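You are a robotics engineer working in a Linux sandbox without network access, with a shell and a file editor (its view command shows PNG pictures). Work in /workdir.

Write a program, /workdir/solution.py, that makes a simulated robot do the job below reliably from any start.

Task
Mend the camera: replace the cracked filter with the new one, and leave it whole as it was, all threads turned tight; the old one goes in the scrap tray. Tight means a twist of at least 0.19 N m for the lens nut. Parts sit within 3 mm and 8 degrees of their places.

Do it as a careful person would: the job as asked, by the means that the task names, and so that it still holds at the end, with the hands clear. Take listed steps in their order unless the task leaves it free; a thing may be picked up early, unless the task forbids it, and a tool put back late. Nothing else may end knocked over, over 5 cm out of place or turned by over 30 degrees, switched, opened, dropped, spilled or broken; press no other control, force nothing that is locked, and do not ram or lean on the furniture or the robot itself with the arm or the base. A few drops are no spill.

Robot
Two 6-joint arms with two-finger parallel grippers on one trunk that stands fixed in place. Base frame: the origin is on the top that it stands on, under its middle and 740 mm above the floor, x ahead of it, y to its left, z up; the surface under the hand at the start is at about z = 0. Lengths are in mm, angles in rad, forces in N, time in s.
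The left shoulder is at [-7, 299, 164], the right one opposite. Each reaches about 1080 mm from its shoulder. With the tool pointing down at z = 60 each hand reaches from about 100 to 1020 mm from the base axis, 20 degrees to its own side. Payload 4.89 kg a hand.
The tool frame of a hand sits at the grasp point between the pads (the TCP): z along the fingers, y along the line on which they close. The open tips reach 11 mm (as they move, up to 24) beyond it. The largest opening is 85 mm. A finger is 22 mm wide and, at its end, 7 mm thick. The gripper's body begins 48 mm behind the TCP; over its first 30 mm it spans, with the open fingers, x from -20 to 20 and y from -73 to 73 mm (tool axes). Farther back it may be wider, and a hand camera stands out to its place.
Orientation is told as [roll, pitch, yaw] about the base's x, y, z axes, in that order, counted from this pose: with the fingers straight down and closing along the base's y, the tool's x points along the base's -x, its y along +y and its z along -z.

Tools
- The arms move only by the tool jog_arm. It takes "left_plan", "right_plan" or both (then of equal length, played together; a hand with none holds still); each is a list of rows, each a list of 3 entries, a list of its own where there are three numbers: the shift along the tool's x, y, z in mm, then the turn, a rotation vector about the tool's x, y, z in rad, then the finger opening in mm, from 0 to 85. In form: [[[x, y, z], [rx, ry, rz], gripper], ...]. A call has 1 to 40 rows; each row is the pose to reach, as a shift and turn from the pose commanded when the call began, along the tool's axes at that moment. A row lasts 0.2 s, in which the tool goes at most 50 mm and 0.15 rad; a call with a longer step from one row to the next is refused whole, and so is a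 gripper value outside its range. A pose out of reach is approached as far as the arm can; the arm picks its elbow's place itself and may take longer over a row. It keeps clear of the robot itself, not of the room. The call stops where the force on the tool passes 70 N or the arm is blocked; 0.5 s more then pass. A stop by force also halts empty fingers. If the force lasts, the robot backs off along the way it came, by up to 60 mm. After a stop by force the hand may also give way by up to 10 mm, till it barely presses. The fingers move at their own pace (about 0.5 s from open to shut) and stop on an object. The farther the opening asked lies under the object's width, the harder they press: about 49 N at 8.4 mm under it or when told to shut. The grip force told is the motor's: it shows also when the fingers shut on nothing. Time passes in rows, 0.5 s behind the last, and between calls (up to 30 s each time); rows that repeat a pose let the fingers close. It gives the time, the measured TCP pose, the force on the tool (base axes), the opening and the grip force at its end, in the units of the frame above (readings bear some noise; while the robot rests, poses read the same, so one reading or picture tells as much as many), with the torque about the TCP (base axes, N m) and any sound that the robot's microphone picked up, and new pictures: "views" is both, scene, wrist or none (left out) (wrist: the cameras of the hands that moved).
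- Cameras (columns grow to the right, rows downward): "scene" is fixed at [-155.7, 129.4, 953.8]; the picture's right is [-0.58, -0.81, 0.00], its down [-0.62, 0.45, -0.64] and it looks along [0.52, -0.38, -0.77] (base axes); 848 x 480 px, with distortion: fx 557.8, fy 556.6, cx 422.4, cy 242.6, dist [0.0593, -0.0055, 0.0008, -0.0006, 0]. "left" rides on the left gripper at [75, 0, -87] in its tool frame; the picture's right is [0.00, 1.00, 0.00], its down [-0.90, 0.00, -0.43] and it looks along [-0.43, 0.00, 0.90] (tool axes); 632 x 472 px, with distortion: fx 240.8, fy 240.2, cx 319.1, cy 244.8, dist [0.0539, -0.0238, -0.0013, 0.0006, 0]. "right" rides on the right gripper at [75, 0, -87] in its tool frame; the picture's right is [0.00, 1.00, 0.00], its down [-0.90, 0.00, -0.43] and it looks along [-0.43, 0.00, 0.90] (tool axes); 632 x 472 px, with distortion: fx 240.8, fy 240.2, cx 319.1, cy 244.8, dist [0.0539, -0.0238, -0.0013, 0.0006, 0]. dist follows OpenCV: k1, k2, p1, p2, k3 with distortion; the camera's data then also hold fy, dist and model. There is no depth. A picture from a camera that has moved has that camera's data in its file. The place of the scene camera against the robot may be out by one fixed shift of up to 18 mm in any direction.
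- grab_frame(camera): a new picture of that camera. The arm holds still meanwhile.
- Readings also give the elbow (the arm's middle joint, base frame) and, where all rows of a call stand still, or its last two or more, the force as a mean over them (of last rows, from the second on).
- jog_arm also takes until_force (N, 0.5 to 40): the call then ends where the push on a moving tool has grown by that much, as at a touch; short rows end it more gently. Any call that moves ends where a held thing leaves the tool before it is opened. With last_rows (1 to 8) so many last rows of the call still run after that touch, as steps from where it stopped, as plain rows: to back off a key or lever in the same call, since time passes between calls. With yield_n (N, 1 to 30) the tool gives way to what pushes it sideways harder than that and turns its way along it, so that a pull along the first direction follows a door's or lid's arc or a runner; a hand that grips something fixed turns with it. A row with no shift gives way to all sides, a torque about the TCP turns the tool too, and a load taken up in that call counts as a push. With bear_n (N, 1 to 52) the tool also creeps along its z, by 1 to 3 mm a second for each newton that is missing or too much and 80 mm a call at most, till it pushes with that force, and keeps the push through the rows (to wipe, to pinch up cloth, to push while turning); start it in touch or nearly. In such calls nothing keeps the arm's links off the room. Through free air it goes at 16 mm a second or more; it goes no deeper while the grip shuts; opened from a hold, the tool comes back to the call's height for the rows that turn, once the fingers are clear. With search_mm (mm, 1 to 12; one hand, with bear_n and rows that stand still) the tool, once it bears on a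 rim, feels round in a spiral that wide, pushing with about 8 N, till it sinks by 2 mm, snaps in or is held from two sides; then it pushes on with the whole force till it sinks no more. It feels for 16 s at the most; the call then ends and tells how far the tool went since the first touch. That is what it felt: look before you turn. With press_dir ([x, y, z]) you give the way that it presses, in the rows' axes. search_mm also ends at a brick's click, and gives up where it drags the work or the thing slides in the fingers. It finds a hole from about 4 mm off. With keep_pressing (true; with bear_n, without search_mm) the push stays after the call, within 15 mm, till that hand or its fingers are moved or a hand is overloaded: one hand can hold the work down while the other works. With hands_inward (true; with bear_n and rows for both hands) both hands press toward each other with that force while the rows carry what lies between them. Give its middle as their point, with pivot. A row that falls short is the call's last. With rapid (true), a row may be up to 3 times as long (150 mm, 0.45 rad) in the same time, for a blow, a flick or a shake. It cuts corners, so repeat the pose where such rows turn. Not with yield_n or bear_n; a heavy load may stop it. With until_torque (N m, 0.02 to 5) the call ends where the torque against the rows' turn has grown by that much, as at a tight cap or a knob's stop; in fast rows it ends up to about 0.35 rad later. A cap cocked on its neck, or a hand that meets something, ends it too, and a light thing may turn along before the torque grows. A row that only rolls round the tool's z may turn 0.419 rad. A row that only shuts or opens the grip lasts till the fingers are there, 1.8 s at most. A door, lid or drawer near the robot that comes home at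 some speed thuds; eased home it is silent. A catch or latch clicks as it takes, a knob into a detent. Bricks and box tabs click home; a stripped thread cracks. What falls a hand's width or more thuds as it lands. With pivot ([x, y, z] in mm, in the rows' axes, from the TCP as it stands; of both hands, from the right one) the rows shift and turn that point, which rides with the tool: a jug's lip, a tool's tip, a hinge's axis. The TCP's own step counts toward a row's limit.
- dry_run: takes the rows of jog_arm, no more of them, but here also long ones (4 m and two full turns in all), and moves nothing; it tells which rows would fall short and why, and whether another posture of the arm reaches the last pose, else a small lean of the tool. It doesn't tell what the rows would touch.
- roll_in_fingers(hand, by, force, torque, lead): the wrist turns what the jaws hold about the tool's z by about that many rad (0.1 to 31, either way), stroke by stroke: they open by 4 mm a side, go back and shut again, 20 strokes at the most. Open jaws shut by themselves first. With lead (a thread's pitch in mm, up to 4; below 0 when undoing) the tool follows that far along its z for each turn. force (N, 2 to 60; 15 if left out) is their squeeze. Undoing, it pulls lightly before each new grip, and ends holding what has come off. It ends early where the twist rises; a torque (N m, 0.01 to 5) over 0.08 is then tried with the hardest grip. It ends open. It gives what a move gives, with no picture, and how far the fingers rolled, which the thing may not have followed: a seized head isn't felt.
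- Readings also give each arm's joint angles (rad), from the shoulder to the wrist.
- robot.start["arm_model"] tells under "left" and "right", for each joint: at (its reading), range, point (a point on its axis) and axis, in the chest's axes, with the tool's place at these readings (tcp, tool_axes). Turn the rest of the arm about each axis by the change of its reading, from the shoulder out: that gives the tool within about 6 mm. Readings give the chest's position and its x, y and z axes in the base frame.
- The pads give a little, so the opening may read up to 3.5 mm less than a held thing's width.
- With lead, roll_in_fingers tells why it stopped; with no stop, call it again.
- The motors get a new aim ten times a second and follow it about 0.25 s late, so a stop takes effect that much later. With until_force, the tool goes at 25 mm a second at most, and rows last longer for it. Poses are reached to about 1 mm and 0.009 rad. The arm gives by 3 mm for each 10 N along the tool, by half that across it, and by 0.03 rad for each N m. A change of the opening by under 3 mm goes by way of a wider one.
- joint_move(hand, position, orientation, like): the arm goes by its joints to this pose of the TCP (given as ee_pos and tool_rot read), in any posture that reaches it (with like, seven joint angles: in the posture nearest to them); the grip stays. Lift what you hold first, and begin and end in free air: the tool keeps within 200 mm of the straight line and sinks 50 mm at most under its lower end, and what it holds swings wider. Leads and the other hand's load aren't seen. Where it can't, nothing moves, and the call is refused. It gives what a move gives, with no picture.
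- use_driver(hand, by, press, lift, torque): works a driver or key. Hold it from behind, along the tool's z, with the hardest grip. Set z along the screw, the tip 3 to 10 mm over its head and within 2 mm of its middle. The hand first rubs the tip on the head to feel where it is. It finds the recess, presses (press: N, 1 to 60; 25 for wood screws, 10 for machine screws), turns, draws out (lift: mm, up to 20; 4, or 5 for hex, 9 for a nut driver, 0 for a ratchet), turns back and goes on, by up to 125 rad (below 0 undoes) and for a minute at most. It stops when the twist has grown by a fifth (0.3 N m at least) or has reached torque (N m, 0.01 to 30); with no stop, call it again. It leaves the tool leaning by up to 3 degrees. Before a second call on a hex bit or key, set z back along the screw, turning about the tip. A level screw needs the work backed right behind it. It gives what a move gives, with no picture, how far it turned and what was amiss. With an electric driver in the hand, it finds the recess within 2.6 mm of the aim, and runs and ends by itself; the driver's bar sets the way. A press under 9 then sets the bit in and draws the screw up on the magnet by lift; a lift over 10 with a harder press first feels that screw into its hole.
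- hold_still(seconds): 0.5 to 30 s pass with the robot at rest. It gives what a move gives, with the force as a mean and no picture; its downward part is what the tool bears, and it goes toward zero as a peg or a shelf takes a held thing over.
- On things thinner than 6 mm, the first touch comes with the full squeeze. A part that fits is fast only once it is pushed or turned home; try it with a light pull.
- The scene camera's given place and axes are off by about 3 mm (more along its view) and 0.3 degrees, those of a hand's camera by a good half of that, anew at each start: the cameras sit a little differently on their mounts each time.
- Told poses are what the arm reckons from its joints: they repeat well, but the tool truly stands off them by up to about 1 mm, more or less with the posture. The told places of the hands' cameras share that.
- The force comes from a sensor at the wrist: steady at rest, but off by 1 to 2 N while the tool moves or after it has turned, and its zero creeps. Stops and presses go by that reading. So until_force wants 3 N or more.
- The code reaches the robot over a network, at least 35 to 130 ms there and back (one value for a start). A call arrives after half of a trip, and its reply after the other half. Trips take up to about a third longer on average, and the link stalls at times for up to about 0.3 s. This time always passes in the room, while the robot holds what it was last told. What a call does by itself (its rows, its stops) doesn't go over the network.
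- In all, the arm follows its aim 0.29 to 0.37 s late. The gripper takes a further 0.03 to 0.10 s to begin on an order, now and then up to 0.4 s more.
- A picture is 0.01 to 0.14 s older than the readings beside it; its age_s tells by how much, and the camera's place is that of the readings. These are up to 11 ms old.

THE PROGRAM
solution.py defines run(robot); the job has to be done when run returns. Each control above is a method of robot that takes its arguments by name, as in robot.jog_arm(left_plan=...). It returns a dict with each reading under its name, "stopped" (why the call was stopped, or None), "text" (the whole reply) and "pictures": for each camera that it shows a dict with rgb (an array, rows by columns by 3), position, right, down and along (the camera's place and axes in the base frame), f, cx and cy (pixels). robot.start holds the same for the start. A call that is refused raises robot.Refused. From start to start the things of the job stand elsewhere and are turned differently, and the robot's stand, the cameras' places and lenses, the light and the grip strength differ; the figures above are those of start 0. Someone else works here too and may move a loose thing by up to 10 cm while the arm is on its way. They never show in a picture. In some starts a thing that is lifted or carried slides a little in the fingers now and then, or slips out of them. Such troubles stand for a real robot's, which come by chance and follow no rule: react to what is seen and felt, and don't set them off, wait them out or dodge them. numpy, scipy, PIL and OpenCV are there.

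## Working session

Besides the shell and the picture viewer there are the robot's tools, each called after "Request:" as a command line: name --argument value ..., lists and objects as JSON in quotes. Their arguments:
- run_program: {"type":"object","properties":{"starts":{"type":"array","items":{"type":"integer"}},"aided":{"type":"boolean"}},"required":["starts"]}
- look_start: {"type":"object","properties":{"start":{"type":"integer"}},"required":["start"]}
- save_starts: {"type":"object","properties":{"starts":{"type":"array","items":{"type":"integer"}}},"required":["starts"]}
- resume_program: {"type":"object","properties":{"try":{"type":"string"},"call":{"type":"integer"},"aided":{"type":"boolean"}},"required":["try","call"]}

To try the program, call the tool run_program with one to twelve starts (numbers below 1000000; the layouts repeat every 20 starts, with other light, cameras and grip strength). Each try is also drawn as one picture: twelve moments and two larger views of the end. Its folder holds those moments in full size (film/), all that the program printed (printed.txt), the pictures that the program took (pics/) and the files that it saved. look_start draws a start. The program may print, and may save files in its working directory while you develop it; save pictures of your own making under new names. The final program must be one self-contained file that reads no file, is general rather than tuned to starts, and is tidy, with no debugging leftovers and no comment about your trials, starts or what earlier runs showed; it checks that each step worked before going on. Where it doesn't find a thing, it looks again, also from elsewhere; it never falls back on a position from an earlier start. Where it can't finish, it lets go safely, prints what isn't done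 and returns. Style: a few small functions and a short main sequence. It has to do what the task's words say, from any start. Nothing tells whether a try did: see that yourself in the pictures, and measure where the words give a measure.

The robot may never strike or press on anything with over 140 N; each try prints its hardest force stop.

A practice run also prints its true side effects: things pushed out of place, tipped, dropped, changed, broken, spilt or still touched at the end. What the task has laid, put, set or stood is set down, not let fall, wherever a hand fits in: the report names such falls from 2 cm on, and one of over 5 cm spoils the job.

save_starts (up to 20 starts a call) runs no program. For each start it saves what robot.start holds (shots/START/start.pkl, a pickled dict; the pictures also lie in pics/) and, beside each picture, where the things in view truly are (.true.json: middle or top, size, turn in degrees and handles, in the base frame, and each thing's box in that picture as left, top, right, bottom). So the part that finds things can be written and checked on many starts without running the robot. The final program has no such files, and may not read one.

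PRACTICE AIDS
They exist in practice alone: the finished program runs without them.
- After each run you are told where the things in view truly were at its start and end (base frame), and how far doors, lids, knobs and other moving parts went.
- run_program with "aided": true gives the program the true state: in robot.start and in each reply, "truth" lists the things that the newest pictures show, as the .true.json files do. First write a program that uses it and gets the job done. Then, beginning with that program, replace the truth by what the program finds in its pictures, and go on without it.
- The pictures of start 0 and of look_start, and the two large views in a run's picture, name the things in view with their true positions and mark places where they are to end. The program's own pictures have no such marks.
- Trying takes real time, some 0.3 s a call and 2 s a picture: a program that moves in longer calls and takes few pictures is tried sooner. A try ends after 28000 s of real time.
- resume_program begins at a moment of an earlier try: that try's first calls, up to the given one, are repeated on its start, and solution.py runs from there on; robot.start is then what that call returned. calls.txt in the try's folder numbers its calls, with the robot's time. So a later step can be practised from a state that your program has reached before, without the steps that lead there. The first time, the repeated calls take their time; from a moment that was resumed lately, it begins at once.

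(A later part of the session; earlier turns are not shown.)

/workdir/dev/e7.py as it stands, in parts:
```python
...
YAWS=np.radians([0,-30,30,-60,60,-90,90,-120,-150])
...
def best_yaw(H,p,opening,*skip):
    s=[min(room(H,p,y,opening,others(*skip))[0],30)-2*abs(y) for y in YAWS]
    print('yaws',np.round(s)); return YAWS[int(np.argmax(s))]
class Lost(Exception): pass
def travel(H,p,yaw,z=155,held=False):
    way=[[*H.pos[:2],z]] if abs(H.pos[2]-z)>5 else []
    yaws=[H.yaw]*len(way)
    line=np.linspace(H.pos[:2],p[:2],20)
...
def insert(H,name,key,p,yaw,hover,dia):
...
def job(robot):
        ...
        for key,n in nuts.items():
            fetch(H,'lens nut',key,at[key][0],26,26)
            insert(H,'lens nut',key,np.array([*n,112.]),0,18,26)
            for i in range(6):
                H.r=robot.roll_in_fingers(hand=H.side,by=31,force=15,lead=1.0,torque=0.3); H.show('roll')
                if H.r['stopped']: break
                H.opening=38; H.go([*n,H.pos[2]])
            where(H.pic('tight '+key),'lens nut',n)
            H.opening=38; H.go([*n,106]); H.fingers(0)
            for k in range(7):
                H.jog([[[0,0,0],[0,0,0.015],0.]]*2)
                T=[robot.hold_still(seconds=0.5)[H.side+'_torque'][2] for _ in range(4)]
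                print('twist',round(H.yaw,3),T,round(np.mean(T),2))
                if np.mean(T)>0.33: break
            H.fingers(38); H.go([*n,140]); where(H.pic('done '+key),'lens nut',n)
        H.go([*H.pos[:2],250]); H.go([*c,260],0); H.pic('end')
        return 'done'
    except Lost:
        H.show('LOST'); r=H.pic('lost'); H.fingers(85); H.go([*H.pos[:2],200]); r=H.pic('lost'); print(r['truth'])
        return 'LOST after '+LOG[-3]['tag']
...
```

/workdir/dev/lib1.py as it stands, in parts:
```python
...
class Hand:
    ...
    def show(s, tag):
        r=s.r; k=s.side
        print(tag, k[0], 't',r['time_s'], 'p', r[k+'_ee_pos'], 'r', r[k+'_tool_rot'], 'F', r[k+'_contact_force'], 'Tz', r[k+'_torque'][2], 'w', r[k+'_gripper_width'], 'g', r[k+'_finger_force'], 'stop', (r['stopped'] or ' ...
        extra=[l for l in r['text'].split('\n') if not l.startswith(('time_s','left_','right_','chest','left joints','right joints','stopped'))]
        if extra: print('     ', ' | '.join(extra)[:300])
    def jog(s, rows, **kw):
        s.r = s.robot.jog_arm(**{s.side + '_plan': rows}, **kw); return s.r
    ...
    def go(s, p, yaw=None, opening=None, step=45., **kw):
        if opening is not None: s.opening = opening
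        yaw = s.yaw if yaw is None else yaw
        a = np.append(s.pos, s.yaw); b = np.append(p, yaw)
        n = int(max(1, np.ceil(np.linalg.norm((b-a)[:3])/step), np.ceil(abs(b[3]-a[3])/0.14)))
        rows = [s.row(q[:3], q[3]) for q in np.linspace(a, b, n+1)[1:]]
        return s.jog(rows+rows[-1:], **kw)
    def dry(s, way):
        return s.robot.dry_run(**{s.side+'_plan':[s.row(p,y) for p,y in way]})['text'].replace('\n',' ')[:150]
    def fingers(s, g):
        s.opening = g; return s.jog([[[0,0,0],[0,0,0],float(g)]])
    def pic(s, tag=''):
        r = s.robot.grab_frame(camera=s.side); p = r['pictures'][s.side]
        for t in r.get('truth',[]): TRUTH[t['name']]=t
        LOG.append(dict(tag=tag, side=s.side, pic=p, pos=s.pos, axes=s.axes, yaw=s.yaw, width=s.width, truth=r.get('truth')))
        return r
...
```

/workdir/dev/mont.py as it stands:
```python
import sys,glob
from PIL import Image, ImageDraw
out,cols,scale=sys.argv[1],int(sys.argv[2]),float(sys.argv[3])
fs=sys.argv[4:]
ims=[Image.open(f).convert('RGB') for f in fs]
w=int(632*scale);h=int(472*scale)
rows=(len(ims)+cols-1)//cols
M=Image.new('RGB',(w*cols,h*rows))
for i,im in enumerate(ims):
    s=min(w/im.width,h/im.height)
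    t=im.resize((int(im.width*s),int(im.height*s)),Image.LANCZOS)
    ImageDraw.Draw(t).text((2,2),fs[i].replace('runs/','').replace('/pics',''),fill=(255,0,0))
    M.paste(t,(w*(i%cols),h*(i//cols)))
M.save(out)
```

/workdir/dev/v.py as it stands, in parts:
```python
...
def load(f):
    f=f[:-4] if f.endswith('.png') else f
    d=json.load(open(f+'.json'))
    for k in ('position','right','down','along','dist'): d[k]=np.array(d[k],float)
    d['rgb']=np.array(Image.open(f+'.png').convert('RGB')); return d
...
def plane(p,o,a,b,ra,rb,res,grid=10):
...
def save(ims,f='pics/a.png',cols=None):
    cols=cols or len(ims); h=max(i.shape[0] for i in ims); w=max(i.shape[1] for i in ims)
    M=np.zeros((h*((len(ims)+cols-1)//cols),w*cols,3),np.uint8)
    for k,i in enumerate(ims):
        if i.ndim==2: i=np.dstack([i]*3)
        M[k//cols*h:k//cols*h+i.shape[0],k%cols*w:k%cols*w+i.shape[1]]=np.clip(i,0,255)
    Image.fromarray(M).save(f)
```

```bash
cd /workdir; sh() { sed -e 's/ F \[[^]]*\]//' | cut -c1-200; }; for s in 1 15; do echo S$s; sed -n '/hover/,$p' runs/008_start$s/trace.txt | grep -A1 "^roll" | grep -v "^--" | paste - - | sed 's/  */ /g' | sh; done; for s in 3 10 15; do echo S$s; grep "^twist" runs/008_start$s/trace.txt | awk '{printf "%s:%s ",$2,$NF}'; echo; done; grep -A1 "^grip l t 489" -B3 runs/008_start2/trace.txt | tail -3 | cut -c1-200; python3 - <<'E'
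import re,numpy as np
for s in (1,2,3,5,10,15):
    t=open(f'/workdir/runs/008_start{s}/trace.txt').read()
    T=[eval(m) for m in re.findall(r'twist \S+ (\[.*\])',t)]
    a=np.array(re.findall(r'Tz (\S+) w \S+ g (\S+)',t),float)
    print(s,'sd gripping',np.sqrt(np.var(T,axis=1,ddof=1).mean()).round(3) if T else None,'free',a[a[:,1]<3,0].std().round(3),'carrying',a[a[:,1]>10,0].std().round(3), 'gmax',a[:,1].max())
E
```

```text
S1
roll l t 583.1 p [129.8, 190.9, 109.6] r [0.0, -0.009, 2.969] Tz -0.19 w 38.2 g 0.2 stop 	 fingers rolled: 19.024 | strokes: 7
roll l t 645.3 p [130.1, 191.1, 106.7] r [0.009, 0.01, 2.981] Tz -0.18 w 38.2 g 0.1 stop 	 fingers rolled: 15.708 | strokes: 6
roll l t 679.1 p [130.2, 190.7, 106.3] r [0.003, 0.0, -0.731] Tz -0.09 w 37.4 g 0.0 stop the twist at the wrist rose to the torque asked for	 fingers rolled: 3.508 | strokes: 4
roll l t 808.5 p [129.9, 78.7, 109.5] r [-0.007, -0.007, 2.614] Tz -0.18 w 38.5 g 0.1 stop 	 fingers rolled: 19.373 | strokes: 7
roll l t 871.6 p [130.1, 79.2, 107.9] r [0.012, -0.012, 2.614] Tz -0.18 w 38.5 g 0.0 stop 	 fingers rolled: 15.708 | strokes: 6
roll l t 899.8 p [130.2, 78.8, 107.7] r [0.0, 0.002, 2.925] Tz -0.19 w 37.4 g 0.0 stop the twist at the wrist rose to the torque asked for	 fingers rolled: 2.95 | strokes: 3
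S15
roll l t 592.8 p [230.1, 91.1, 109.8] r [-0.001, 0.017, 2.971] Tz 0.06 w 38.3 g 0.0 stop 	 head pan, tilt: [-0.204, 1.152] | fingers rolled: 19.024 | strokes: 7
roll l t 654.6 p [229.6, 91.2, 106.8] r [-0.004, 0.012, 2.965] Tz 0.05 w 38.3 g 0.0 stop 	 head pan, tilt: [-0.204, 1.152] | fingers rolled: 15.708 | strokes: 6
roll l t 688.9 p [230.0, 91.2, 106.1] r [0.0, -0.003, -0.869] Tz 0.01 w 38.0 g 0.0 stop the twist at the wrist rose to the torque asked for	 head pan, tilt: [-0.204, 1.152] | fingers rolled: 3.595 | s
roll l t 816.4 p [229.6, -20.2, 109.1] r [0.017, 0.005, 2.793] Tz 0.03 w 38.3 g 0.1 stop 	 head pan, tilt: [-0.204, 1.152] | fingers rolled: 19.199 | strokes: 7
roll l t 878.8 p [230.2, -20.8, 106.4] r [-0.003, 0.003, 2.799] Tz 0.05 w 38.3 g 0.0 stop 	 head pan, tilt: [-0.204, 1.152] | fingers rolled: 15.708 | strokes: 6
roll l t 912.9 p [229.7, -20.5, 105.9] r [0.0, -0.003, -0.797] Tz 0.03 w 38.0 g 0.1 stop the twist at the wrist rose to the torque asked for	 head pan, tilt: [-0.204, 1.152] | fingers rolled: 3.159 | 
S3
-0.618:0.13 -0.628:0.09 -0.645:0.15 -0.66:0.14 -0.671:0.2 -0.686:0.2 -0.705:0.2 -0.759:0.03 -0.775:0.18 -0.791:0.26 -0.805:0.16 -0.819:0.16 -0.833:0.22 -0.847:0.16 
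S10
-0.829:0.16 -0.845:0.17 -0.86:0.18 -0.875:0.15 -0.888:0.18 -0.903:0.2 -0.916:0.23 -0.659:0.2 -0.675:0.14 -0.688:0.28 -0.704:0.27 -0.717:0.22 -0.735:0.2 -0.747:0.17 
S15
-0.876:0.26 -0.89:0.22 -0.902:0.08 -0.918:0.23 -0.934:0.19 -0.948:0.16 -0.962:0.16 -0.806:0.14 -0.82:0.15 -0.834:0.12 -0.848:0.16 -0.864:0.19 -0.878:0.18 -0.892:0.23 
   T new filter [28.0, -283.0, 7.0] 84.0 0
grip l t 489.2 p [28.5, -283.0, 114.5] r [0.002, -0.002, 0.005] F [-0.1, -0.1, -0.1] Tz 0.02 w 26.4 g 0.0 stop 
yaws [30. 28. 29. 12. 13.  3.  3. 11. 25.]
1 sd gripping 0.12 free 0.134 carrying 0.071 gmax 49.2
2 sd gripping None free 0.073 carrying 0.059 gmax 44.0
3 sd gripping 0.097 free 0.09 carrying 0.06 gmax 42.3
5 sd gripping 0.07 free 0.059 carrying 0.033 gmax 46.1
10 sd gripping 0.099 free 0.084 carrying 0.051 gmax 38.5
15 sd gripping 0.108 free 0.036 carrying 0.025 gmax 41.3
```

```bash
cd /workdir; for s in 1 3 5 10 15; do grep -B1 -A1 "^twist" runs/008_start$s/trace.txt | grep " T " | awk '{printf "%s ",$7}'; echo; done; grep -n "roll_in" runs/008_start15/calls.txt | tail -7; cat > dev/e8.py <<'E'
def run(robot):
    H=Hand(robot,'left')
    robot.grab_frame(camera='left')
    def nut(r): return [t['yaw'] for t in r['truth'] if t['name']=='lens nut' and t['centre'][2]>50]
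    def sample(n,tag):
        rs=[robot.hold_still(seconds=0.5) for _ in range(n)]
        T=np.array([r['left_torque'][2] for r in rs])
        extra=[l for l in H.r['text'].split('\n') if not l.startswith(('time_s','left_','right_','chest','left joints','head'))]
        print(tag,'yaw %.1f'%np.degrees(rs[-1]['left_tool_rot'][2]),'nut',nut(rs[-1]),'T0',H.r['left_torque'][2],'T %.3f sd %.3f'%(T.mean(),T.std()),'g',H.r['left_finger_force'],extra)
    sample(5,'open')
    r=robot.hold_still(seconds=3); print(r['text'][:330])
    H.opening=38; H.go([230,91,106]); sample(5,'open')
    H.fingers(21); sample(8,'light')
    H.fingers(0); sample(8,'shut')
    print([robot.hold_still(seconds=4)['left_torque'][2] for _ in range(6)])
    for k in range(22):
        H.jog([[[0,0,0],[0,0,0.03*i],0.] for i in (1,2,3)]); sample(12,'tw')
    H.fingers(38); sample(5,'open')
    print(nut(robot.grab_frame(camera='left')))
E
cat dev/lib1.py dev/e8.py > solution.py
```

```text
153.0 151.0 153.0 150.0 
160.0 158.0 -58.0 -61.0 
146.0 144.0 -26.0 -28.0 
148.0 146.0 160.0 156.0 
88.0 84.0 -180.0 178.0 
49:49 409.2 s roll_in_fingers
157:157 592.8 s roll_in_fingers
159:159 654.6 s roll_in_fingers
161:161 688.9 s roll_in_fingers
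222:222 816.4 s roll_in_fingers
224:224 878.8 s roll_in_fingers
226:226 912.9 s roll_in_fingers
```

Request:
resume_program --try "008_start15" --call 161 --aided true

```text
start 15: the program ran to its end; ended at 1068 s after 330 calls; force stops 0; side effects: none; picture: runs/009_start15/film.png
truly, at the start (base frame, mm): new filter middle [310.0, -164.0, 7.0], turned 108.0 degrees; lens block middle [230.0, 35.0, 89.0], turned -90.0 degrees; lens nut middle [230.0, 91.0, 88.0], turned -90.0 degrees; lens nut middle [230.0, -21.0, 88.0], turned -90.0 degrees; scrap tray top [170.0, -247.0, 4.0], turned -22.0 degrees; leaflet middle [392.0, 165.0, 133.0], turned -84.0 degrees; notebook middle [510.0, -435.0, 7.0], turned -83.0 degrees; parts bin middle [520.0, 535.0, 63.0], turned -90.0 degrees
truly, at the end (base frame, mm): lens block middle [230.0, 36.0, 89.0], turned -89.0 degrees; lens nut middle [230.0, 91.0, 88.0], turned 84.0 degrees; lens nut middle [210.0, -141.0, 8.0], turned -120.0 degrees; cracked filter middle [170.0, -247.0, 11.0], turned -90.0 degrees; scrap tray top [170.0, -247.0, 4.0], turned -22.0 degrees; leaflet middle [392.0, 165.0, 133.0], turned -84.0 degrees; scrap tray middle [170.0, -247.0, 11.0], turned -22.0 degrees
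open yaw -49.8 nut [88.0] T0 0.01 T 0.012 sd 0.004 g 0.1 ['fingers rolled: 3.595', 'strokes: 4', 'stopped: the twist at the wrist rose to the torque asked for']
time_s: 697.9
left_ee_pos: [230.0, 91.2, 106.3]
left_tool_rot: [0.0, -0.004, -0.869]
left_contact_force: [0.7, -2.5, -0.2]
left_mean force: [0.42, -2.47, -0.2]
left_torque: [0.34, 0.07, 0.01]
left_gripper_width: 38.0
left_finger_force: 0.1
left_joint angles: [0.723, -0.164, 0.0, 2.379, 2.22, 1.571, -0.147]
left_elbow: [3.1, 460.
open yaw -49.8 nut [88.0] T0 0.01 T 0.014 sd 0.005 g 0.0 []
light yaw -49.7 nut [88.0] T0 0.13 T 0.118 sd 0.052 g 19.3 []
shut yaw -49.5 nut [88.0] T0 0.15 T 0.110 sd 0.076 g 39.8 []
[0.11, 0.25, 0.21, 0.02, 0.18, -0.01]
tw yaw -54.7 nut [87.0] T0 0.46 T 0.178 sd 0.113 g 40.0 []
tw yaw -60.0 nut [86.0] T0 0.33 T 0.054 sd 0.047 g 41.2 []
tw yaw -65.3 nut [86.0] T0 0.17 T 0.039 sd 0.088 g 40.9 []
tw yaw -70.6 nut [87.0] T0 0.17 T -0.033 sd 0.094 g 41.2 []
tw yaw -75.8 nut [87.0] T0 0.17 T -0.035 sd 0.104 g 39.7 []
tw yaw -80.5 nut [87.0] T0 0.39 T 0.170 sd 0.082 g 39.6 []
tw yaw -85.8 nut [86.0] T0 0.48 T 0.183 sd 0.079 g 40.8 []
tw yaw -90.8 nut [86.0] T0 0.34 T 0.107 sd 0.077 g 40.6 []
tw yaw -96.4 nut [85.0] T0 0.3 T 0.027 sd 0.078 g 41.0 []
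tw yaw -101.7 nut [86.0] T0 -0.01 T -0.036 sd 0.075 g 40.5 []
tw yaw -106.7 nut [86.0] T0 0.17 T -0.025 sd 0.057 g 39.2 []
tw yaw -111.7 nut [86.0] T0 0.41 T 0.176 sd 0.043 g 39.9 []
tw yaw -116.7 nut [85.0] T0 0.42 T 0.192 sd 0.046 g 40.4 []
tw yaw -121.9 nut [85.0] T0 0.26 T 0.108 sd 0.034 g 41.4 []
tw yaw -127.4 nut [85.0] T0 0.29 T 0.044 sd 0.065 g 41.3 []
tw yaw -132.7 nut [85.0] T0 0.21 T -0.027 sd 0.052 g 41.1 []
tw yaw -137.8 nut [85.0] T0 0.17 T -0.020 sd 0.035 g 39.8 []
tw yaw -142.5 nut [85.0] T0 0.42 T 0.153 sd 0.060 g 39.7 []
tw yaw -147.5 nut [84.0] T0 0.43 T 0.176 sd 0.068 g 40.5 []
tw yaw -153.0 nut [84.0] T0 0.39 T 0.123 sd 0.102 g 41.2 []
tw yaw -158.3 nut [84.0] T0 0.31 T 0.041 sd 0.055 g 40.6 []
tw yaw -163.6 nut [84.0] T0 0.2 T -0.048 sd 0.064 g 40.9 []
open yaw -163.6 nut [84.0] T0 0.04 T 0.040 sd 0.006 g 0.0 []
[84.0]
```

```bash
cd /workdir; grep -n "roll_in" runs/008_start15/calls.txt | head -1; cat > dev/e9.py <<'E'
def run(robot):
    H=Hand(robot,'left')
    robot.grab_frame(camera='left')
    def nut(r): return [t['yaw'] for t in r['truth'] if t['name']=='lens nut' and t['centre'][1]>50][0]
    H.opening=38; H.go([230,91,106]); b=H.r['left_torque'][2]
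    for sg in (-1,1):
        H.fingers(0); out=[]
        for k in range(36):
            H.jog([[[0,0,0],[0,0,0.025*sg],0.]]); out.append('%d:%.2f'%(nut(H.r),H.r['left_torque'][2]-b))
        print(' '.join(out)); H.fingers(38); print(b,H.r['left_torque'][2]); b=H.r['left_torque'][2]
E
cat dev/lib1.py dev/e9.py > solution.py
```

```text
28:28 104.2 s roll_in_fingers
```

Request:
resume_program --try "008_start15" --call 161 --aided true

```text
start 15: the program ran to its end; ended at 760 s after 78 calls; force stops 0; side effects: none; picture: runs/010_start15/film.png
truly, at the start (base frame, mm): new filter middle [310.0, -164.0, 7.0], turned 108.0 degrees; lens block middle [230.0, 35.0, 89.0], turned -90.0 degrees; lens nut middle [230.0, 91.0, 88.0], turned -90.0 degrees; lens nut middle [230.0, -21.0, 88.0], turned -90.0 degrees; scrap tray top [170.0, -247.0, 4.0], turned -22.0 degrees; leaflet middle [392.0, 165.0, 133.0], turned -84.0 degrees; notebook middle [510.0, -435.0, 7.0], turned -83.0 degrees; parts bin middle [520.0, 535.0, 63.0], turned -90.0 degrees
truly, at the end (base frame, mm): lens block middle [230.0, 36.0, 89.0], turned -89.0 degrees; lens nut middle [230.0, 91.0, 88.0], turned 90.0 degrees; lens nut middle [210.0, -141.0, 8.0], turned -120.0 degrees; cracked filter middle [170.0, -247.0, 11.0], turned -90.0 degrees; scrap tray top [170.0, -247.0, 4.0], turned -22.0 degrees; leaflet middle [392.0, 165.0, 133.0], turned -84.0 degrees; scrap tray middle [170.0, -247.0, 11.0], turned -22.0 degrees
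88:-0.17 88:-0.24 88:-0.33 88:-0.35 89:-0.43 90:-0.35 91:-0.33 92:-0.24 93:-0.34 95:-0.36 96:-0.32 97:-0.34 99:-0.29 100:-0.21 102:-0.24 103:-0.08 104:-0.10 106:-0.06 107:-0.16 109:-0.13 110:-0.06 112:-0.11 113:-0.08 115:-0.09 116:-0.06 118:-0.04 119:-0.07 121:-0.09 123:-0.05 124:-0.05 125:-0.07 127:-0.05 128:-0.03 130:-0.07 131:-0.03 133:-0.04
0.02 0.01
132:0.01 130:-0.01 129:0.02 127:0.00 126:0.04 125:0.06 123:0.01 122:0.02 121:0.05 119:0.05 118:0.07 117:0.06 115:0.03 114:0.05 113:0.08 111:0.09 110:0.09 109:0.13 108:0.17 107:0.09 106:0.15 105:0.17 103:0.25 102:0.22 101:0.28 100:0.22 99:0.19 98:0.19 97:0.36 96:0.31 95:0.35 94:0.37 93:0.35 92:0.34 91:0.47 90:0.32
0.01 0.0
```

```bash
cd /workdir; python3 - <<'E'
s=open('dev/e7.py').read()
a=s.index("            for k in range(7):"); b=s.index("            H.fingers(38); H.go([*n,140])")
s=s[:a]+"""            T=[]
            for k in range(24):
                H.jog([[[0,0,0],[0,0,0.025],0.]]); T.append(round(H.r[H.side+'_torque'][2]-bias,2))
                if len(T)>2 and np.mean(T[-3:])>0.26: break
            print('twist',T)
"""+s[b:]
s=s.replace("H.go([*n,106]); H.fingers(0)","H.go([*n,106]); bias=H.r[H.side+'_torque'][2]; H.fingers(0)")
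s=s.replace("    print('yaws',np.round(s)); return YAWS[int(np.argmax(s))]","""    print('yaws',np.round(s))
    for i in np.argsort(s)[::-1]:
        y=YAWS[i]; t=H.dry([([*H.pos[:2],155],H.yaw),([170,p[1],155],y),([*p[:2],155],y),(p,y)]); print('dry',y,t)
        if 'every' in t: return y
    return YAWS[int(np.argmax(s))]""")
s=s.replace("H.show('LOST'); r=H.pic('lost');","H.show('LOST'); print(H.r['text']); r=H.pic('lost');")
open('dev/e7.py','w').write(s)
E
cat dev/lib1.py dev/e7.py > solution.py
```

```text
(no output)
```

Request:
run_program --starts '[22,4,6,7,8,9,11,12,13,14,16,17]' --aided true

```text
start 22: the program ran to its end; ended at 904 s after 207 calls; force stops 0; side effects: none; picture: runs/011_start22/film.png
truly, at the start (base frame, mm): new filter middle [28.0, -283.0, 7.0], turned 84.0 degrees; lens block middle [130.0, -65.0, 89.0], turned -90.0 degrees; lens nut middle [130.0, -9.0, 88.0], turned -90.0 degrees; lens nut middle [130.0, -121.0, 88.0], turned -90.0 degrees; scrap tray top [143.0, -258.0, 4.0], turned 163.0 degrees; leaflet middle [375.0, 53.0, 133.0], turned -96.0 degrees; notebook middle [410.0, -535.0, 7.0], turned -83.0 degrees; masking tape middle [425.0, -800.0, 13.0], turned -90.0 degrees; scrap tray middle [143.0, -258.0, 11.0], turned 163.0 degrees
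truly, at the end (base frame, mm): lens block middle [130.0, -65.0, 89.0], turned -90.0 degrees; lens nut middle [130.0, -9.0, 88.0], turned -28.0 degrees; lens nut middle [130.0, -121.0, 88.0], turned -26.0 degrees; cracked filter middle [143.0, -259.0, 11.0], turned -90.0 degrees; scrap tray top [143.0, -258.0, 4.0], turned 163.0 degrees; leaflet middle [375.0, 53.0, 133.0], turned -96.0 degrees; scrap tray middle [143.0, -258.0, 11.0], turned 163.0 degrees; vision chip case middle [15.0, -960.0, 9.0], turned -6.0 degrees
done

start 4: the program ran to its end; ended at 875 s after 198 calls; force stops 0; side effects: none; picture: runs/011_start4/film.png
truly, at the start (base frame, mm): new filter middle [291.0, -77.0, 7.0], turned 50.0 degrees; lens block middle [180.0, 85.0, 89.0], turned -90.0 degrees; lens nut middle [180.0, 141.0, 88.0], turned -90.0 degrees; lens nut middle [180.0, 29.0, 88.0], turned -90.0 degrees; scrap tray top [146.0, -212.0, 4.0], turned 68.0 degrees; leaflet middle [432.0, 186.0, 133.0], turned -87.0 degrees; notebook middle [460.0, -385.0, 7.0], turned -83.0 degrees; parts bin middle [470.0, 585.0, 63.0], turned -90.0 degrees
truly, at the end (base frame, mm): lens block middle [180.0, 85.0, 89.0], turned -91.0 degrees; lens nut middle [180.0, 141.0, 88.0], turned 149.0 degrees; lens nut middle [180.0, 29.0, 88.0], turned 179.0 degrees; cracked filter middle [146.0, -212.0, 11.0], turned -90.0 degrees; scrap tray top [146.0, -212.0, 4.0], turned 68.0 degrees; leaflet middle [432.0, 186.0, 133.0], turned -87.0 degrees; scrap tray middle [146.0, -212.0, 11.0], turned 68.0 degrees; white mailer left front ear middle [-68.0, -1004.0, 2.0], turned to -0.0 degrees (shut 90.0, open 0.0); white mailer left inner wall middle [20.0,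 -929.0, 2.0], turned to 0.0 degrees (shut 90.0, open 0.0); white mailer left wall top middle [20.0, -962.0, 2.0], turned to 0.0 degrees (shut 90.0, open 0.0); vision chip case middle [65.0, -810.0, 9.0], turned -6.0 degrees; white mailer left outer wall middle [20.0, -996.0, 2.0], turned to -0.0 degrees (shut 90.0, open 0.0)
truly, parts that move: white mailer left front ear turns from 90 (shut) to 0 (open) degrees: -0 at the start, -0 to -0 on the way, -0 at the end; white mailer left inner wall turns from 90 (shut) to 0 (open) degrees: 0 at the start, 0 to 0 on the way, 0 at the end; white mailer left wall top turns from 90 (shut) to 0 (open) degrees: 0 at the start, 0 to 0 on the way, 0 at the end; white mailer left outer wall turns from 90 (shut) to 0 (open) degrees: -0 at the start, -0 to -0 on the way, -0 at the end
done

start 6: the program ran to its end; ended at 900 s after 207 calls; force stops 0; side effects: none; picture: runs/011_start6/film.png
truly, at the start (base frame, mm): new filter middle [225.0, -70.0, 7.0], turned 173.0 degrees; lens block middle [280.0, 85.0, 89.0], turned -90.0 degrees; lens nut middle [280.0, 141.0, 88.0], turned -90.0 degrees; lens nut middle [280.0, 29.0, 88.0], turned -90.0 degrees; scrap tray top [316.0, -189.0, 4.0], turned 134.0 degrees; leaflet middle [506.0, 189.0, 133.0], turned -79.0 degrees; scrap tray middle [316.0, -189.0, 11.0], turned 134.0 degrees; parts bin middle [570.0, 585.0, 63.0], turned -90.0 degrees; notebook middle [560.0, -385.0, 7.0], turned -83.0 degrees
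truly, at the end (base frame, mm): lens block middle [280.0, 85.0, 89.0], turned -89.0 degrees; lens nut middle [280.0, 141.0, 88.0], turned -150.0 degrees; lens nut middle [280.0, 29.0, 88.0], turned 148.0 degrees; cracked filter middle [316.0, -189.0, 11.0], turned -81.0 degrees; scrap tray top [316.0, -189.0, 4.0], turned 134.0 degrees; leaflet middle [506.0, 189.0, 133.0], turned -79.0 degrees; scrap tray middle [316.0, -189.0, 11.0], turned 134.0 degrees; white mailer left front ear middle [32.0, -1004.0, 2.0], turned to -0.0 degrees (shut 90.0, open 0.0)
truly, parts that move: white mailer left front ear turns from 90 (shut) to 0 (open) degrees: -0 at the start, -0 to -0 on the way, -0 at the end
done

start 7: the program ran to its end; ended at 858 s after 201 calls; force stops 0; side effects: none; picture: runs/011_start7/film.png
truly, at the start (base frame, mm): new filter middle [219.0, 15.0, 7.0], turned 172.0 degrees; lens block middle [330.0, 135.0, 89.0], turned -90.0 degrees; lens nut middle [330.0, 191.0, 88.0], turned -90.0 degrees; lens nut middle [330.0, 79.0, 88.0], turned -90.0 degrees; leaflet middle [588.0, 167.0, 133.0], turned -94.0 degrees; parts bin middle [620.0, 635.0, 63.0], turned -90.0 degrees; notebook middle [610.0, -335.0, 7.0], turned -83.0 degrees; scrap tray middle [310.0, -150.0, 11.0], turned -164.0 degrees
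truly, at the end (base frame, mm): lens block middle [329.0, 135.0, 89.0], turned -90.0 degrees; lens nut middle [330.0, 191.0, 88.0], turned 152.0 degrees; lens nut middle [330.0, 79.0, 88.0], turned 156.0 degrees; cracked filter middle [310.0, -150.0, 11.0], turned -90.0 degrees; scrap tray top [310.0, -150.0, 4.0], turned -164.0 degrees; leaflet middle [588.0, 167.0, 133.0], turned -94.0 degrees; scrap tray middle [310.0, -150.0, 11.0], turned -164.0 degrees
done

start 8: the program ran to its end; ended at 890 s after 208 calls; force stops 0; side effects: none; picture: runs/011_start8/film.png
truly, at the start (base frame, mm): new filter middle [150.0, -75.0, 7.0], turned 103.0 degrees; lens block middle [180.0, 85.0, 89.0], turned -90.0 degrees; lens nut middle [180.0, 141.0, 88.0], turned -90.0 degrees; lens nut middle [180.0, 29.0, 88.0], turned -90.0 degrees; scrap tray top [180.0, -235.0, 4.0], turned -90.0 degrees; leaflet middle [412.0, 128.0, 133.0], turned -89.0 degrees; notebook middle [460.0, -385.0, 7.0], turned -83.0 degrees
truly, at the end (base frame, mm): lens block middle [179.0, 84.0, 89.0], turned -90.0 degrees; lens nut middle [180.0, 141.0, 88.0], turned 147.0 degrees; lens nut middle [180.0, 29.0, 88.0], turned 162.0 degrees; cracked filter middle [180.0, -235.0, 11.0], turned -91.0 degrees; scrap tray top [180.0, -235.0, 4.0], turned -90.0 degrees; leaflet middle [412.0, 128.0, 133.0], turned -89.0 degrees; scrap tray middle [180.0, -235.0, 11.0], turned -90.0 degrees; white mailer left front ear middle [-68.0, -1004.0, 2.0], turned to -0.0 degrees (shut 90.0, open 0.0); white mailer left inner wall middle [20.0, -929.0, 2.0], turned to 0.0 degrees (shut 90.0, open 0.0); white mailer left wall top middle [20.0, -962.0, 2.0], turned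 to 0.0 degrees (shut 90.0, open 0.0); vision chip case middle [65.0, -810.0, 9.0], turned -6.0 degrees; white mailer left outer wall middle [20.0, -996.0, 2.0], turned to -0.0 degrees (shut 90.0, open 0.0)
truly, parts that move: white mailer left front ear turns from 90 (shut) to 0 (open) degrees: -0 at the start, -0 to -0 on the way, -0 at the end; white mailer left inner wall turns from 90 (shut) to 0 (open) degrees: 0 at the start, 0 to 0 on the way, 0 at the end; white mailer left wall top turns from 90 (shut) to 0 (open) degrees: 0 at the start, 0 to 0 on the way, 0 at the end; white mailer left outer wall turns from 90 (shut) to 0 (open) degrees: -0 at the start, -0 to -0 on the way, -0 at the end
done

start 9: the program ran to its end; ended at 884 s after 199 calls; force stops 0; side effects: none; picture: runs/011_start9/film.png
truly, at the start (base frame, mm): new filter middle [395.0, -190.0, 7.0], turned -89.0 degrees; lens block middle [280.0, -15.0, 89.0], turned -90.0 degrees; lens nut middle [280.0, 41.0, 88.0], turned -90.0 degrees; lens nut middle [280.0, -71.0, 88.0], turned -90.0 degrees; scrap tray top [280.0, -335.0, 4.0], turned -90.0 degrees; leaflet middle [562.0, -108.0, 133.0], turned -94.0 degrees; notebook middle [560.0, -485.0, 7.0], turned -83.0 degrees; scrap tray middle [280.0, -335.0, 11.0], turned -90.0 degrees
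truly, at the end (base frame, mm): lens block middle [281.0, -16.0, 89.0], turned -90.0 degrees; lens nut middle [280.0, 41.0, 88.0], turned 145.0 degrees; lens nut middle [280.0, -71.0, 88.0], turned 154.0 degrees; cracked filter middle [279.0, -335.0, 11.0], turned -90.0 degrees; scrap tray top [280.0, -335.0, 4.0], turned -90.0 degrees; leaflet middle [562.0, -108.0, 133.0], turned -94.0 degrees; scrap tray middle [280.0, -335.0, 11.0], turned -90.0 degrees
done

start 11: the program ran to its end; ended at 884 s after 210 calls; force stops 0; side effects: none; picture: runs/011_start11/film.png
truly, at the start (base frame, mm): new filter middle [168.0, 31.0, 7.0], turned 171.0 degrees; lens block middle [280.0, 85.0, 89.0], turned -90.0 degrees; lens nut middle [280.0, 141.0, 88.0], turned -90.0 degrees; lens nut middle [280.0, 29.0, 88.0], turned -90.0 degrees; scrap tray top [285.0, -168.0, 4.0], turned -90.0 degrees; leaflet middle [551.0, -41.0, 133.0], turned -97.0 degrees; scrap tray middle [285.0, -168.0, 11.0], turned -90.0 degrees
truly, at the end (base frame, mm): lens block middle [280.0, 85.0, 89.0], turned -90.0 degrees; lens nut middle [280.0, 141.0, 88.0], turned 151.0 degrees; lens nut middle [280.0, 29.0, 88.0], turned 153.0 degrees; cracked filter middle [285.0, -168.0, 11.0], turned -90.0 degrees; scrap tray top [285.0, -168.0, 4.0], turned -90.0 degrees; leaflet middle [551.0, -41.0, 133.0], turned -97.0 degrees; scrap tray middle [285.0, -168.0, 11.0], turned -90.0 degrees; white mailer left front ear middle [32.0, -1004.0, 2.0], turned to -0.0 degrees (shut 90.0, open 0.0)
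truly, parts that move: white mailer left front ear turns from 90 (shut) to 0 (open) degrees: -0 at the start, -0 to -0 on the way, -0 at the end
done

start 12: the program ran to its end; ended at 906 s after 201 calls; force stops 0; side effects: none; picture: runs/011_start12/film.png
truly, at the start (base frame, mm): new filter middle [82.0, -193.0, 7.0], turned 158.0 degrees; lens block middle [230.0, -15.0, 89.0], turned -90.0 degrees; lens nut middle [230.0, 41.0, 88.0], turned -90.0 degrees; lens nut middle [230.0, -71.0, 88.0], turned -90.0 degrees; scrap tray top [278.0, -176.0, 4.0], turned -150.0 degrees; leaflet middle [497.0, -109.0, 133.0], turned -85.0 degrees; notebook middle [510.0, -485.0, 7.0], turned -83.0 degrees; scrap tray middle [278.0, -176.0, 11.0], turned -150.0 degrees
truly, at the end (base frame, mm): lens block middle [230.0, -15.0, 89.0], turned -90.0 degrees; lens nut middle [230.0, 41.0, 88.0], turned 150.0 degrees; lens nut middle [230.0, -71.0, 88.0], turned 153.0 degrees; cracked filter middle [278.0, -175.0, 11.0], turned -120.0 degrees; scrap tray top [278.0, -176.0, 4.0], turned -150.0 degrees; scrap tray middle [278.0, -176.0, 11.0], turned -150.0 degrees; leaflet middle [497.0, -109.0, 133.0], turned -85.0 degrees
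done

start 13: the program ran to its end; ended at 512 s after 151 calls; force stops 0; side effects: none; picture: runs/011_start13/film.png
truly, at the start (base frame, mm): new filter middle [280.0, -229.0, 7.0], turned -59.0 degrees; lens block middle [230.0, -15.0, 89.0], turned -90.0 degrees; lens nut middle [230.0, 41.0, 88.0], turned -90.0 degrees; lens nut middle [230.0, -71.0, 88.0], turned -90.0 degrees; scrap tray top [230.0, -335.0, 4.0], turned -90.0 degrees; leaflet middle [489.0, -114.0, 133.0], turned -87.0 degrees; notebook middle [510.0, -485.0, 7.0], turned -83.0 degrees
truly, at the end (base frame, mm): lens block middle [230.0, -15.0, 89.0], turned -90.0 degrees; lens nut middle [124.0, 14.0, 8.0], turned 159.0 degrees; lens nut middle [140.0, -170.0, 8.0], turned -180.0 degrees; cracked filter middle [230.0, -335.0, 11.0], turned -101.0 degrees; scrap tray top [230.0, -335.0, 4.0], turned -90.0 degrees; leaflet middle [489.0, -114.0, 133.0], turned -87.0 degrees
LOST after gripped nutL

start 14: the program ran to its end; ended at 916 s after 201 calls; force stops 0; side effects: none; picture: runs/011_start14/film.png
truly, at the start (base frame, mm): new filter middle [165.0, -186.0, 7.0], turned 51.0 degrees; lens block middle [130.0, -15.0, 89.0], turned -90.0 degrees; lens nut middle [130.0, 41.0, 88.0], turned -90.0 degrees; lens nut middle [130.0, -71.0, 88.0], turned -90.0 degrees; scrap tray top [46.0, -178.0, 4.0], turned 137.0 degrees; leaflet middle [351.0, -27.0, 133.0], turned -81.0 degrees; notebook middle [410.0, -485.0, 7.0], turned -83.0 degrees; masking tape middle [425.0, -750.0, 13.0], turned -90.0 degrees
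truly, at the end (base frame, mm): lens block middle [130.0, -15.0, 89.0], turned -90.0 degrees; lens nut middle [130.0, 41.0, 88.0], turned 31.0 degrees; lens nut middle [130.0, -71.0, 88.0], turned -57.0 degrees; cracked filter middle [46.0, -178.0, 11.0], turned -90.0 degrees; scrap tray top [46.0, -178.0, 4.0], turned 137.0 degrees; leaflet middle [351.0, -27.0, 133.0], turned -81.0 degrees; scrap tray middle [46.0, -178.0, 11.0], turned 137.0 degrees; vision chip case middle [15.0, -910.0, 9.0], turned -6.0 degrees; white mailer left inner wall middle [-30.0, -1029.0, 2.0], turned to 0.0 degrees (shut 90.0, open 0.0)
truly, parts that move: white mailer left inner wall turns from 90 (shut) to 0 (open) degrees: 0 at the start, 0 to 0 on the way, 0 at the end
done

start 16: the program ran to its end; ended at 889 s after 196 calls; force stops 0; side effects: none; picture: runs/011_start16/film.png
truly, at the start (base frame, mm): new filter middle [461.0, -91.0, 7.0], turned 131.0 degrees; lens block middle [330.0, 85.0, 89.0], turned -90.0 degrees; lens nut middle [330.0, 141.0, 88.0], turned -90.0 degrees; lens nut middle [330.0, 29.0, 88.0], turned -90.0 degrees; scrap tray top [305.0, -141.0, 4.0], turned 155.0 degrees; leaflet middle [615.0, 48.0, 133.0], turned -91.0 degrees; scrap tray middle [305.0, -141.0, 11.0], turned 155.0 degrees; notebook middle [610.0, -385.0, 7.0], turned -83.0 degrees
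truly, at the end (base frame, mm): lens block middle [330.0, 85.0, 89.0], turned -90.0 degrees; lens nut middle [330.0, 141.0, 88.0], turned 146.0 degrees; lens nut middle [330.0, 29.0, 88.0], turned 153.0 degrees; cracked filter middle [305.0, -141.0, 11.0], turned -89.0 degrees; scrap tray top [305.0, -141.0, 4.0], turned 155.0 degrees; leaflet middle [615.0, 48.0, 133.0], turned -91.0 degrees; scrap tray middle [305.0, -141.0, 11.0], turned 155.0 degrees
done

start 17: the program ran to its end; ended at 902 s after 212 calls; force stops 0; side effects: none; picture: runs/011_start17/film.png
truly, at the start (base frame, mm): new filter middle [59.0, -208.0, 7.0], turned 14.0 degrees; lens block middle [130.0, 35.0, 89.0], turned -90.0 degrees; lens nut middle [130.0, 91.0, 88.0], turned -90.0 degrees; lens nut middle [130.0, -21.0, 88.0], turned -90.0 degrees; scrap tray top [170.0, -137.0, 4.0], turned 84.0 degrees; leaflet middle [394.0, -67.0, 133.0], turned -95.0 degrees; notebook middle [410.0, -435.0, 7.0], turned -83.0 degrees
truly, at the end (base frame, mm): lens block middle [130.0, 35.0, 89.0], turned -91.0 degrees; lens nut middle [130.0, 91.0, 88.0], turned 50.0 degrees; lens nut middle [130.0, -21.0, 88.0], turned -39.0 degrees; cracked filter middle [170.0, -137.0, 11.0], turned -120.0 degrees; scrap tray top [170.0, -137.0, 4.0], turned 84.0 degrees; scrap tray middle [170.0, -137.0, 11.0], turned 84.0 degrees; leaflet middle [394.0, -67.0, 133.0], turned -95.0 degrees; vision chip case middle [15.0, -860.0, 9.0], turned -6.0 degrees; white mailer left inner wall middle [-29.0, -979.0, 2.0], turned to 0.0 degrees (shut 90.0, open 0.0); white mailer left wall top middle [-29.0, -1012.0, 2.0], turned to 0.0 degrees (shut 90.0, open 0.0); white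 mailer left front ear middle [-118.0, -1054.0, 2.0], turned to -0.0 degrees (shut 90.0, open 0.0); white mailer left outer wall middle [-29.0, -1046.0, 2.0], turned to -0.0 degrees (shut 90.0, open 0.0)
truly, parts that move: white mailer left front ear turns from 90 (shut) to 0 (open) degrees: -0 at the start, -0 to -0 on the way, -0 at the end; white mailer left outer wall turns from 90 (shut) to 0 (open) degrees: -0 at the start, -0 to -0 on the way, -0 at the end; white mailer left inner wall turns from 90 (shut) to 0 (open) degrees: 0 at the start, 0 to 0 on the way, 0 at the end; white mailer left wall top turns from 90 (shut) to 0 (open) degrees: 0 at the start, 0 to 0 on the way, 0 at the end
done
```

```bash
cd /workdir; sh() { sed -e 's/ r \[[^]]*\]//' | cut -c1-230; }; grep -B5 "^LOST" runs/011_start13/trace.txt | sh; grep "^stopped" runs/011_start13/trace.txt;  grep "^spot" runs/011_start13/trace.txt | head -1; tail -1 runs/011_start13/trace.txt | grep -o "{'name': 'lens nut[^}]*}"; grep -h "^twist" runs/011*/trace.txt | awk '{printf "%d ",NF-1}'; echo; python3 - <<'E'
import pickle,numpy as np,glob
for f in sorted(glob.glob('/workdir/runs/011_start*/log.pkl')):
    L=pickle.load(open(f,'rb'))
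    last={}; out=[]
    for e in L:
        for t in e['truth']:
            if t['name'] in('new filter','scrap tray','leaflet') and 'centre' in t:
                c=t['centre']
                if t['name'] in last and np.linalg.norm(np.subtract(c,last[t['name']]))>2 and not (t['name']=='new filter' and c[2]>20): out.append((e['tag'],t['name'],last[t['name']],c))
                last[t['name']]=c
    tags=[e['tag'] for e in L]
    out+=[t for t in set(tags) if t.startswith('far') and tags.count(t)>1]
    h=[]
    for e in L:
        if e['tag'].split()[0] in('over','hover','off') or e['tag']=='near tray':
            t=min((t for t in e['truth'] if 'centre' in t),key=lambda t:np.linalg.norm(t['centre']-e['pos']))
            d=e['axes'].T@(t['centre']-e['pos'])-[0,0,18.5 if 'nut' in t['name'] else 21.5]
            if np.abs(d).max()>1.8 or t['tilt']>2: h.append(e['tag']+str(np.round(d,1))+str(t['tilt']))
    print(f.split('/')[3],out,' '.join(h))
E
python3 dev/mont.py pics/a.png 2 0.8 $(ls runs/011_start13/pics/*left.png | tail -2)
```

```text
   T lens nut [130.0, 120.0, 8.0] -166.0 0
   T lens nut [130.0, 120.0, 8.0] -166.0 0
grip l t 507.5 p [130.0, 120.2, 26.1] F [0.9, -0.6, 0.5] Tz 0.0 w 24.8 g 33.1 stop 
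   T lens nut [130.0, 120.0, 8.0] -166.0 1
travel l t 509.1 p [130.2, 120.5, 155.0] F [0.8, -1.0, -0.8] Tz -0.01 w 17.3 g 0.0 stop 
LOST l t 509.1 p [130.2, 120.5, 155.0] F [0.8, -1.0, -0.8] Tz -0.01 w 17.3 g 0.0 stop 
spot (np.float64(272.4519698309692), array([130., 120.,  26.]), np.float64(0.0), np.float64(40.57518783291051))
{'name': 'lens nut', 'centre': [124.0, 14.0, 8.0], 'size': [26.0, 26.0, 15.0], 'yaw': 159.0, 'tilt': 180, 'foot_top_z': [0.0, 15.0]}
{'name': 'lens nut', 'centre': [140.0, -170.0, 8.0], 'size': [26.0, 26.0, 15.0], 'yaw': -180.0, 'tilt': 0, 'foot_top_z': [0.0, 15.0]}
4 3 3 3 3 3 3 3 3 3 3 3 3 3 3 3 3 3 3 8 3 3 
011_start11 [] 
011_start12 [] 
011_start13 [] over tray[-0.3  0.3  2.2]0
011_start14 [] 
011_start16 [] 
011_start17 ['far nutL'] 
011_start22 [] 
011_start4 [] 
011_start6 ['far block'] over spot block[ 0.  -0.2  6.3]0 hover new[0.5 0.5 2.3]0
011_start7 [] 
011_start8 [] 
011_start9 [] 
```

View /workdir/pics/a.png

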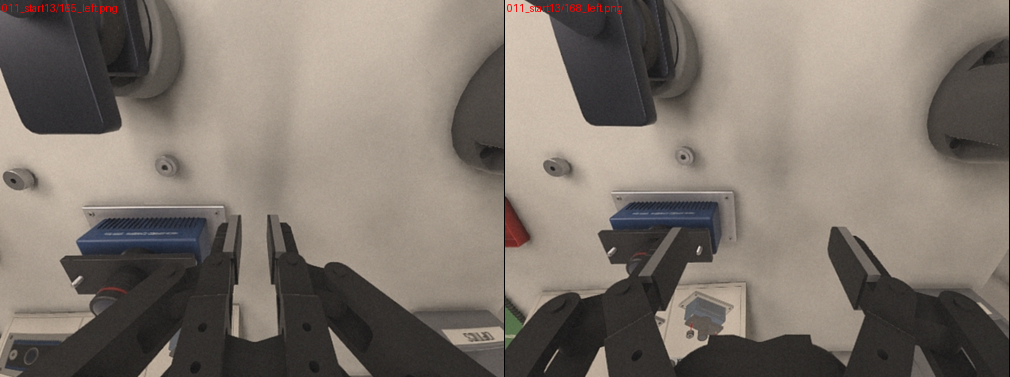

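```bash
cd /workdir; cat >> dev/v.py <<'E'
import pickle,glob
def logs(*pats):
    for pat in pats or ('008','011'):
        for f in sorted(glob.glob(f'/workdir/runs/{pat}*/log.pkl')):
            yield f.split('/')[3], pickle.load(open(f,'rb'))
def true(e,name,near=None):
    ts=[t for t in e['truth'] if t['name']==name]
    if not ts: return None
    near=e['pos'] if near is None else near
    t=min(ts,key=lambda t:np.linalg.norm(np.array(t.get('centre',t.get('top'))[:2])-near[:2]))
    t=dict(t); t['p']=np.array(t.get('centre',t.get('top')),float); return t
E
python3 - <<'E'
import sys; sys.path.insert(0,'dev')
from v import *
rows={k:[] for k in (('cal','lens nut',7),('near nutL','lens nut',7),('hover nutR','lens nut',7.5),('near new','new filter',7),('far new','new filter',7),('hover new','new filter',7),('placed new','new filter',7),('near old','cracked filter',7))}
for n,L in logs('011'):
    for (tag,name,dz),out in rows.items():
        es=[e for e in L if e['tag']==tag]
        if not es: out.append(np.zeros((5,5,3))); continue
        e=es[-1]; t=true(e,name)
        out.append(plane(e['pic'],t['p']+[0,0,dz],e['axes'][:,1],-e['axes'][:,0],(-28,28),(-28,28),0.45,grid=100))
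save(sum(rows.values(),[]),cols=12)
E
```

```text
(no output)
```

View /workdir/pics/a.png

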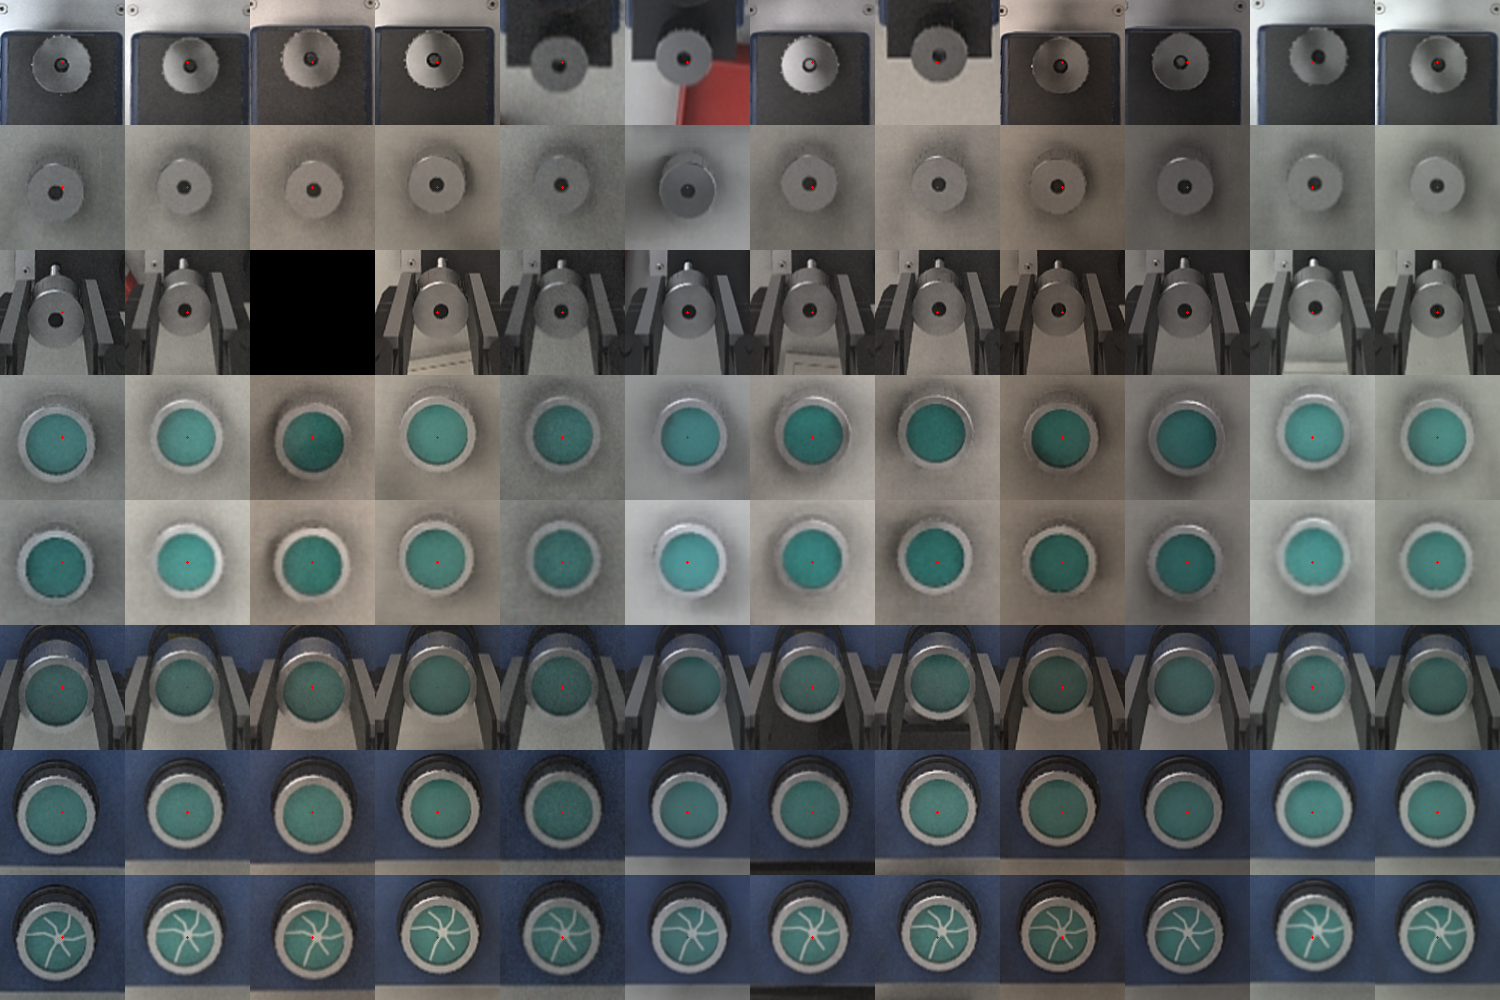

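```bash
cd /workdir; python3 - <<'E'
import sys; sys.path.insert(0,'dev')
from v import *
g=lambda im:(255*(im/255.)**0.7).astype(np.uint8)
out=[]
for n,L in list(logs('011_start1[247]')):
    for tag in ('near block','gripped block','hover block','placed block'):
        e=[e for e in L if e['tag']==tag][-1]; t=true(e,'lens block')
        out.append(g(plane(e['pic'],t['p']+[0,0,-9],e['axes'][:,1],-e['axes'][:,0],(-85,85),(-50,50),0.42,grid=10)))
save(out,cols=4)
out=[]
for n,L in list(logs('011_start14','008_start15')):
    for e in L[1:4:2]:
        out.append(plane(e['pic'],[0,0,0],[0,-1,0],[-1,0,0],(-500,500),(-650,100),2.5,grid=100))
a=np.array(Image.open('pics/a.png')); save([a,np.hstack(out)],cols=1)
Image.open('pics/a.png').crop((0,0,a.shape[1],a.shape[0]+300)).save('pics/a.png')
E
```

```text
(no output)
```

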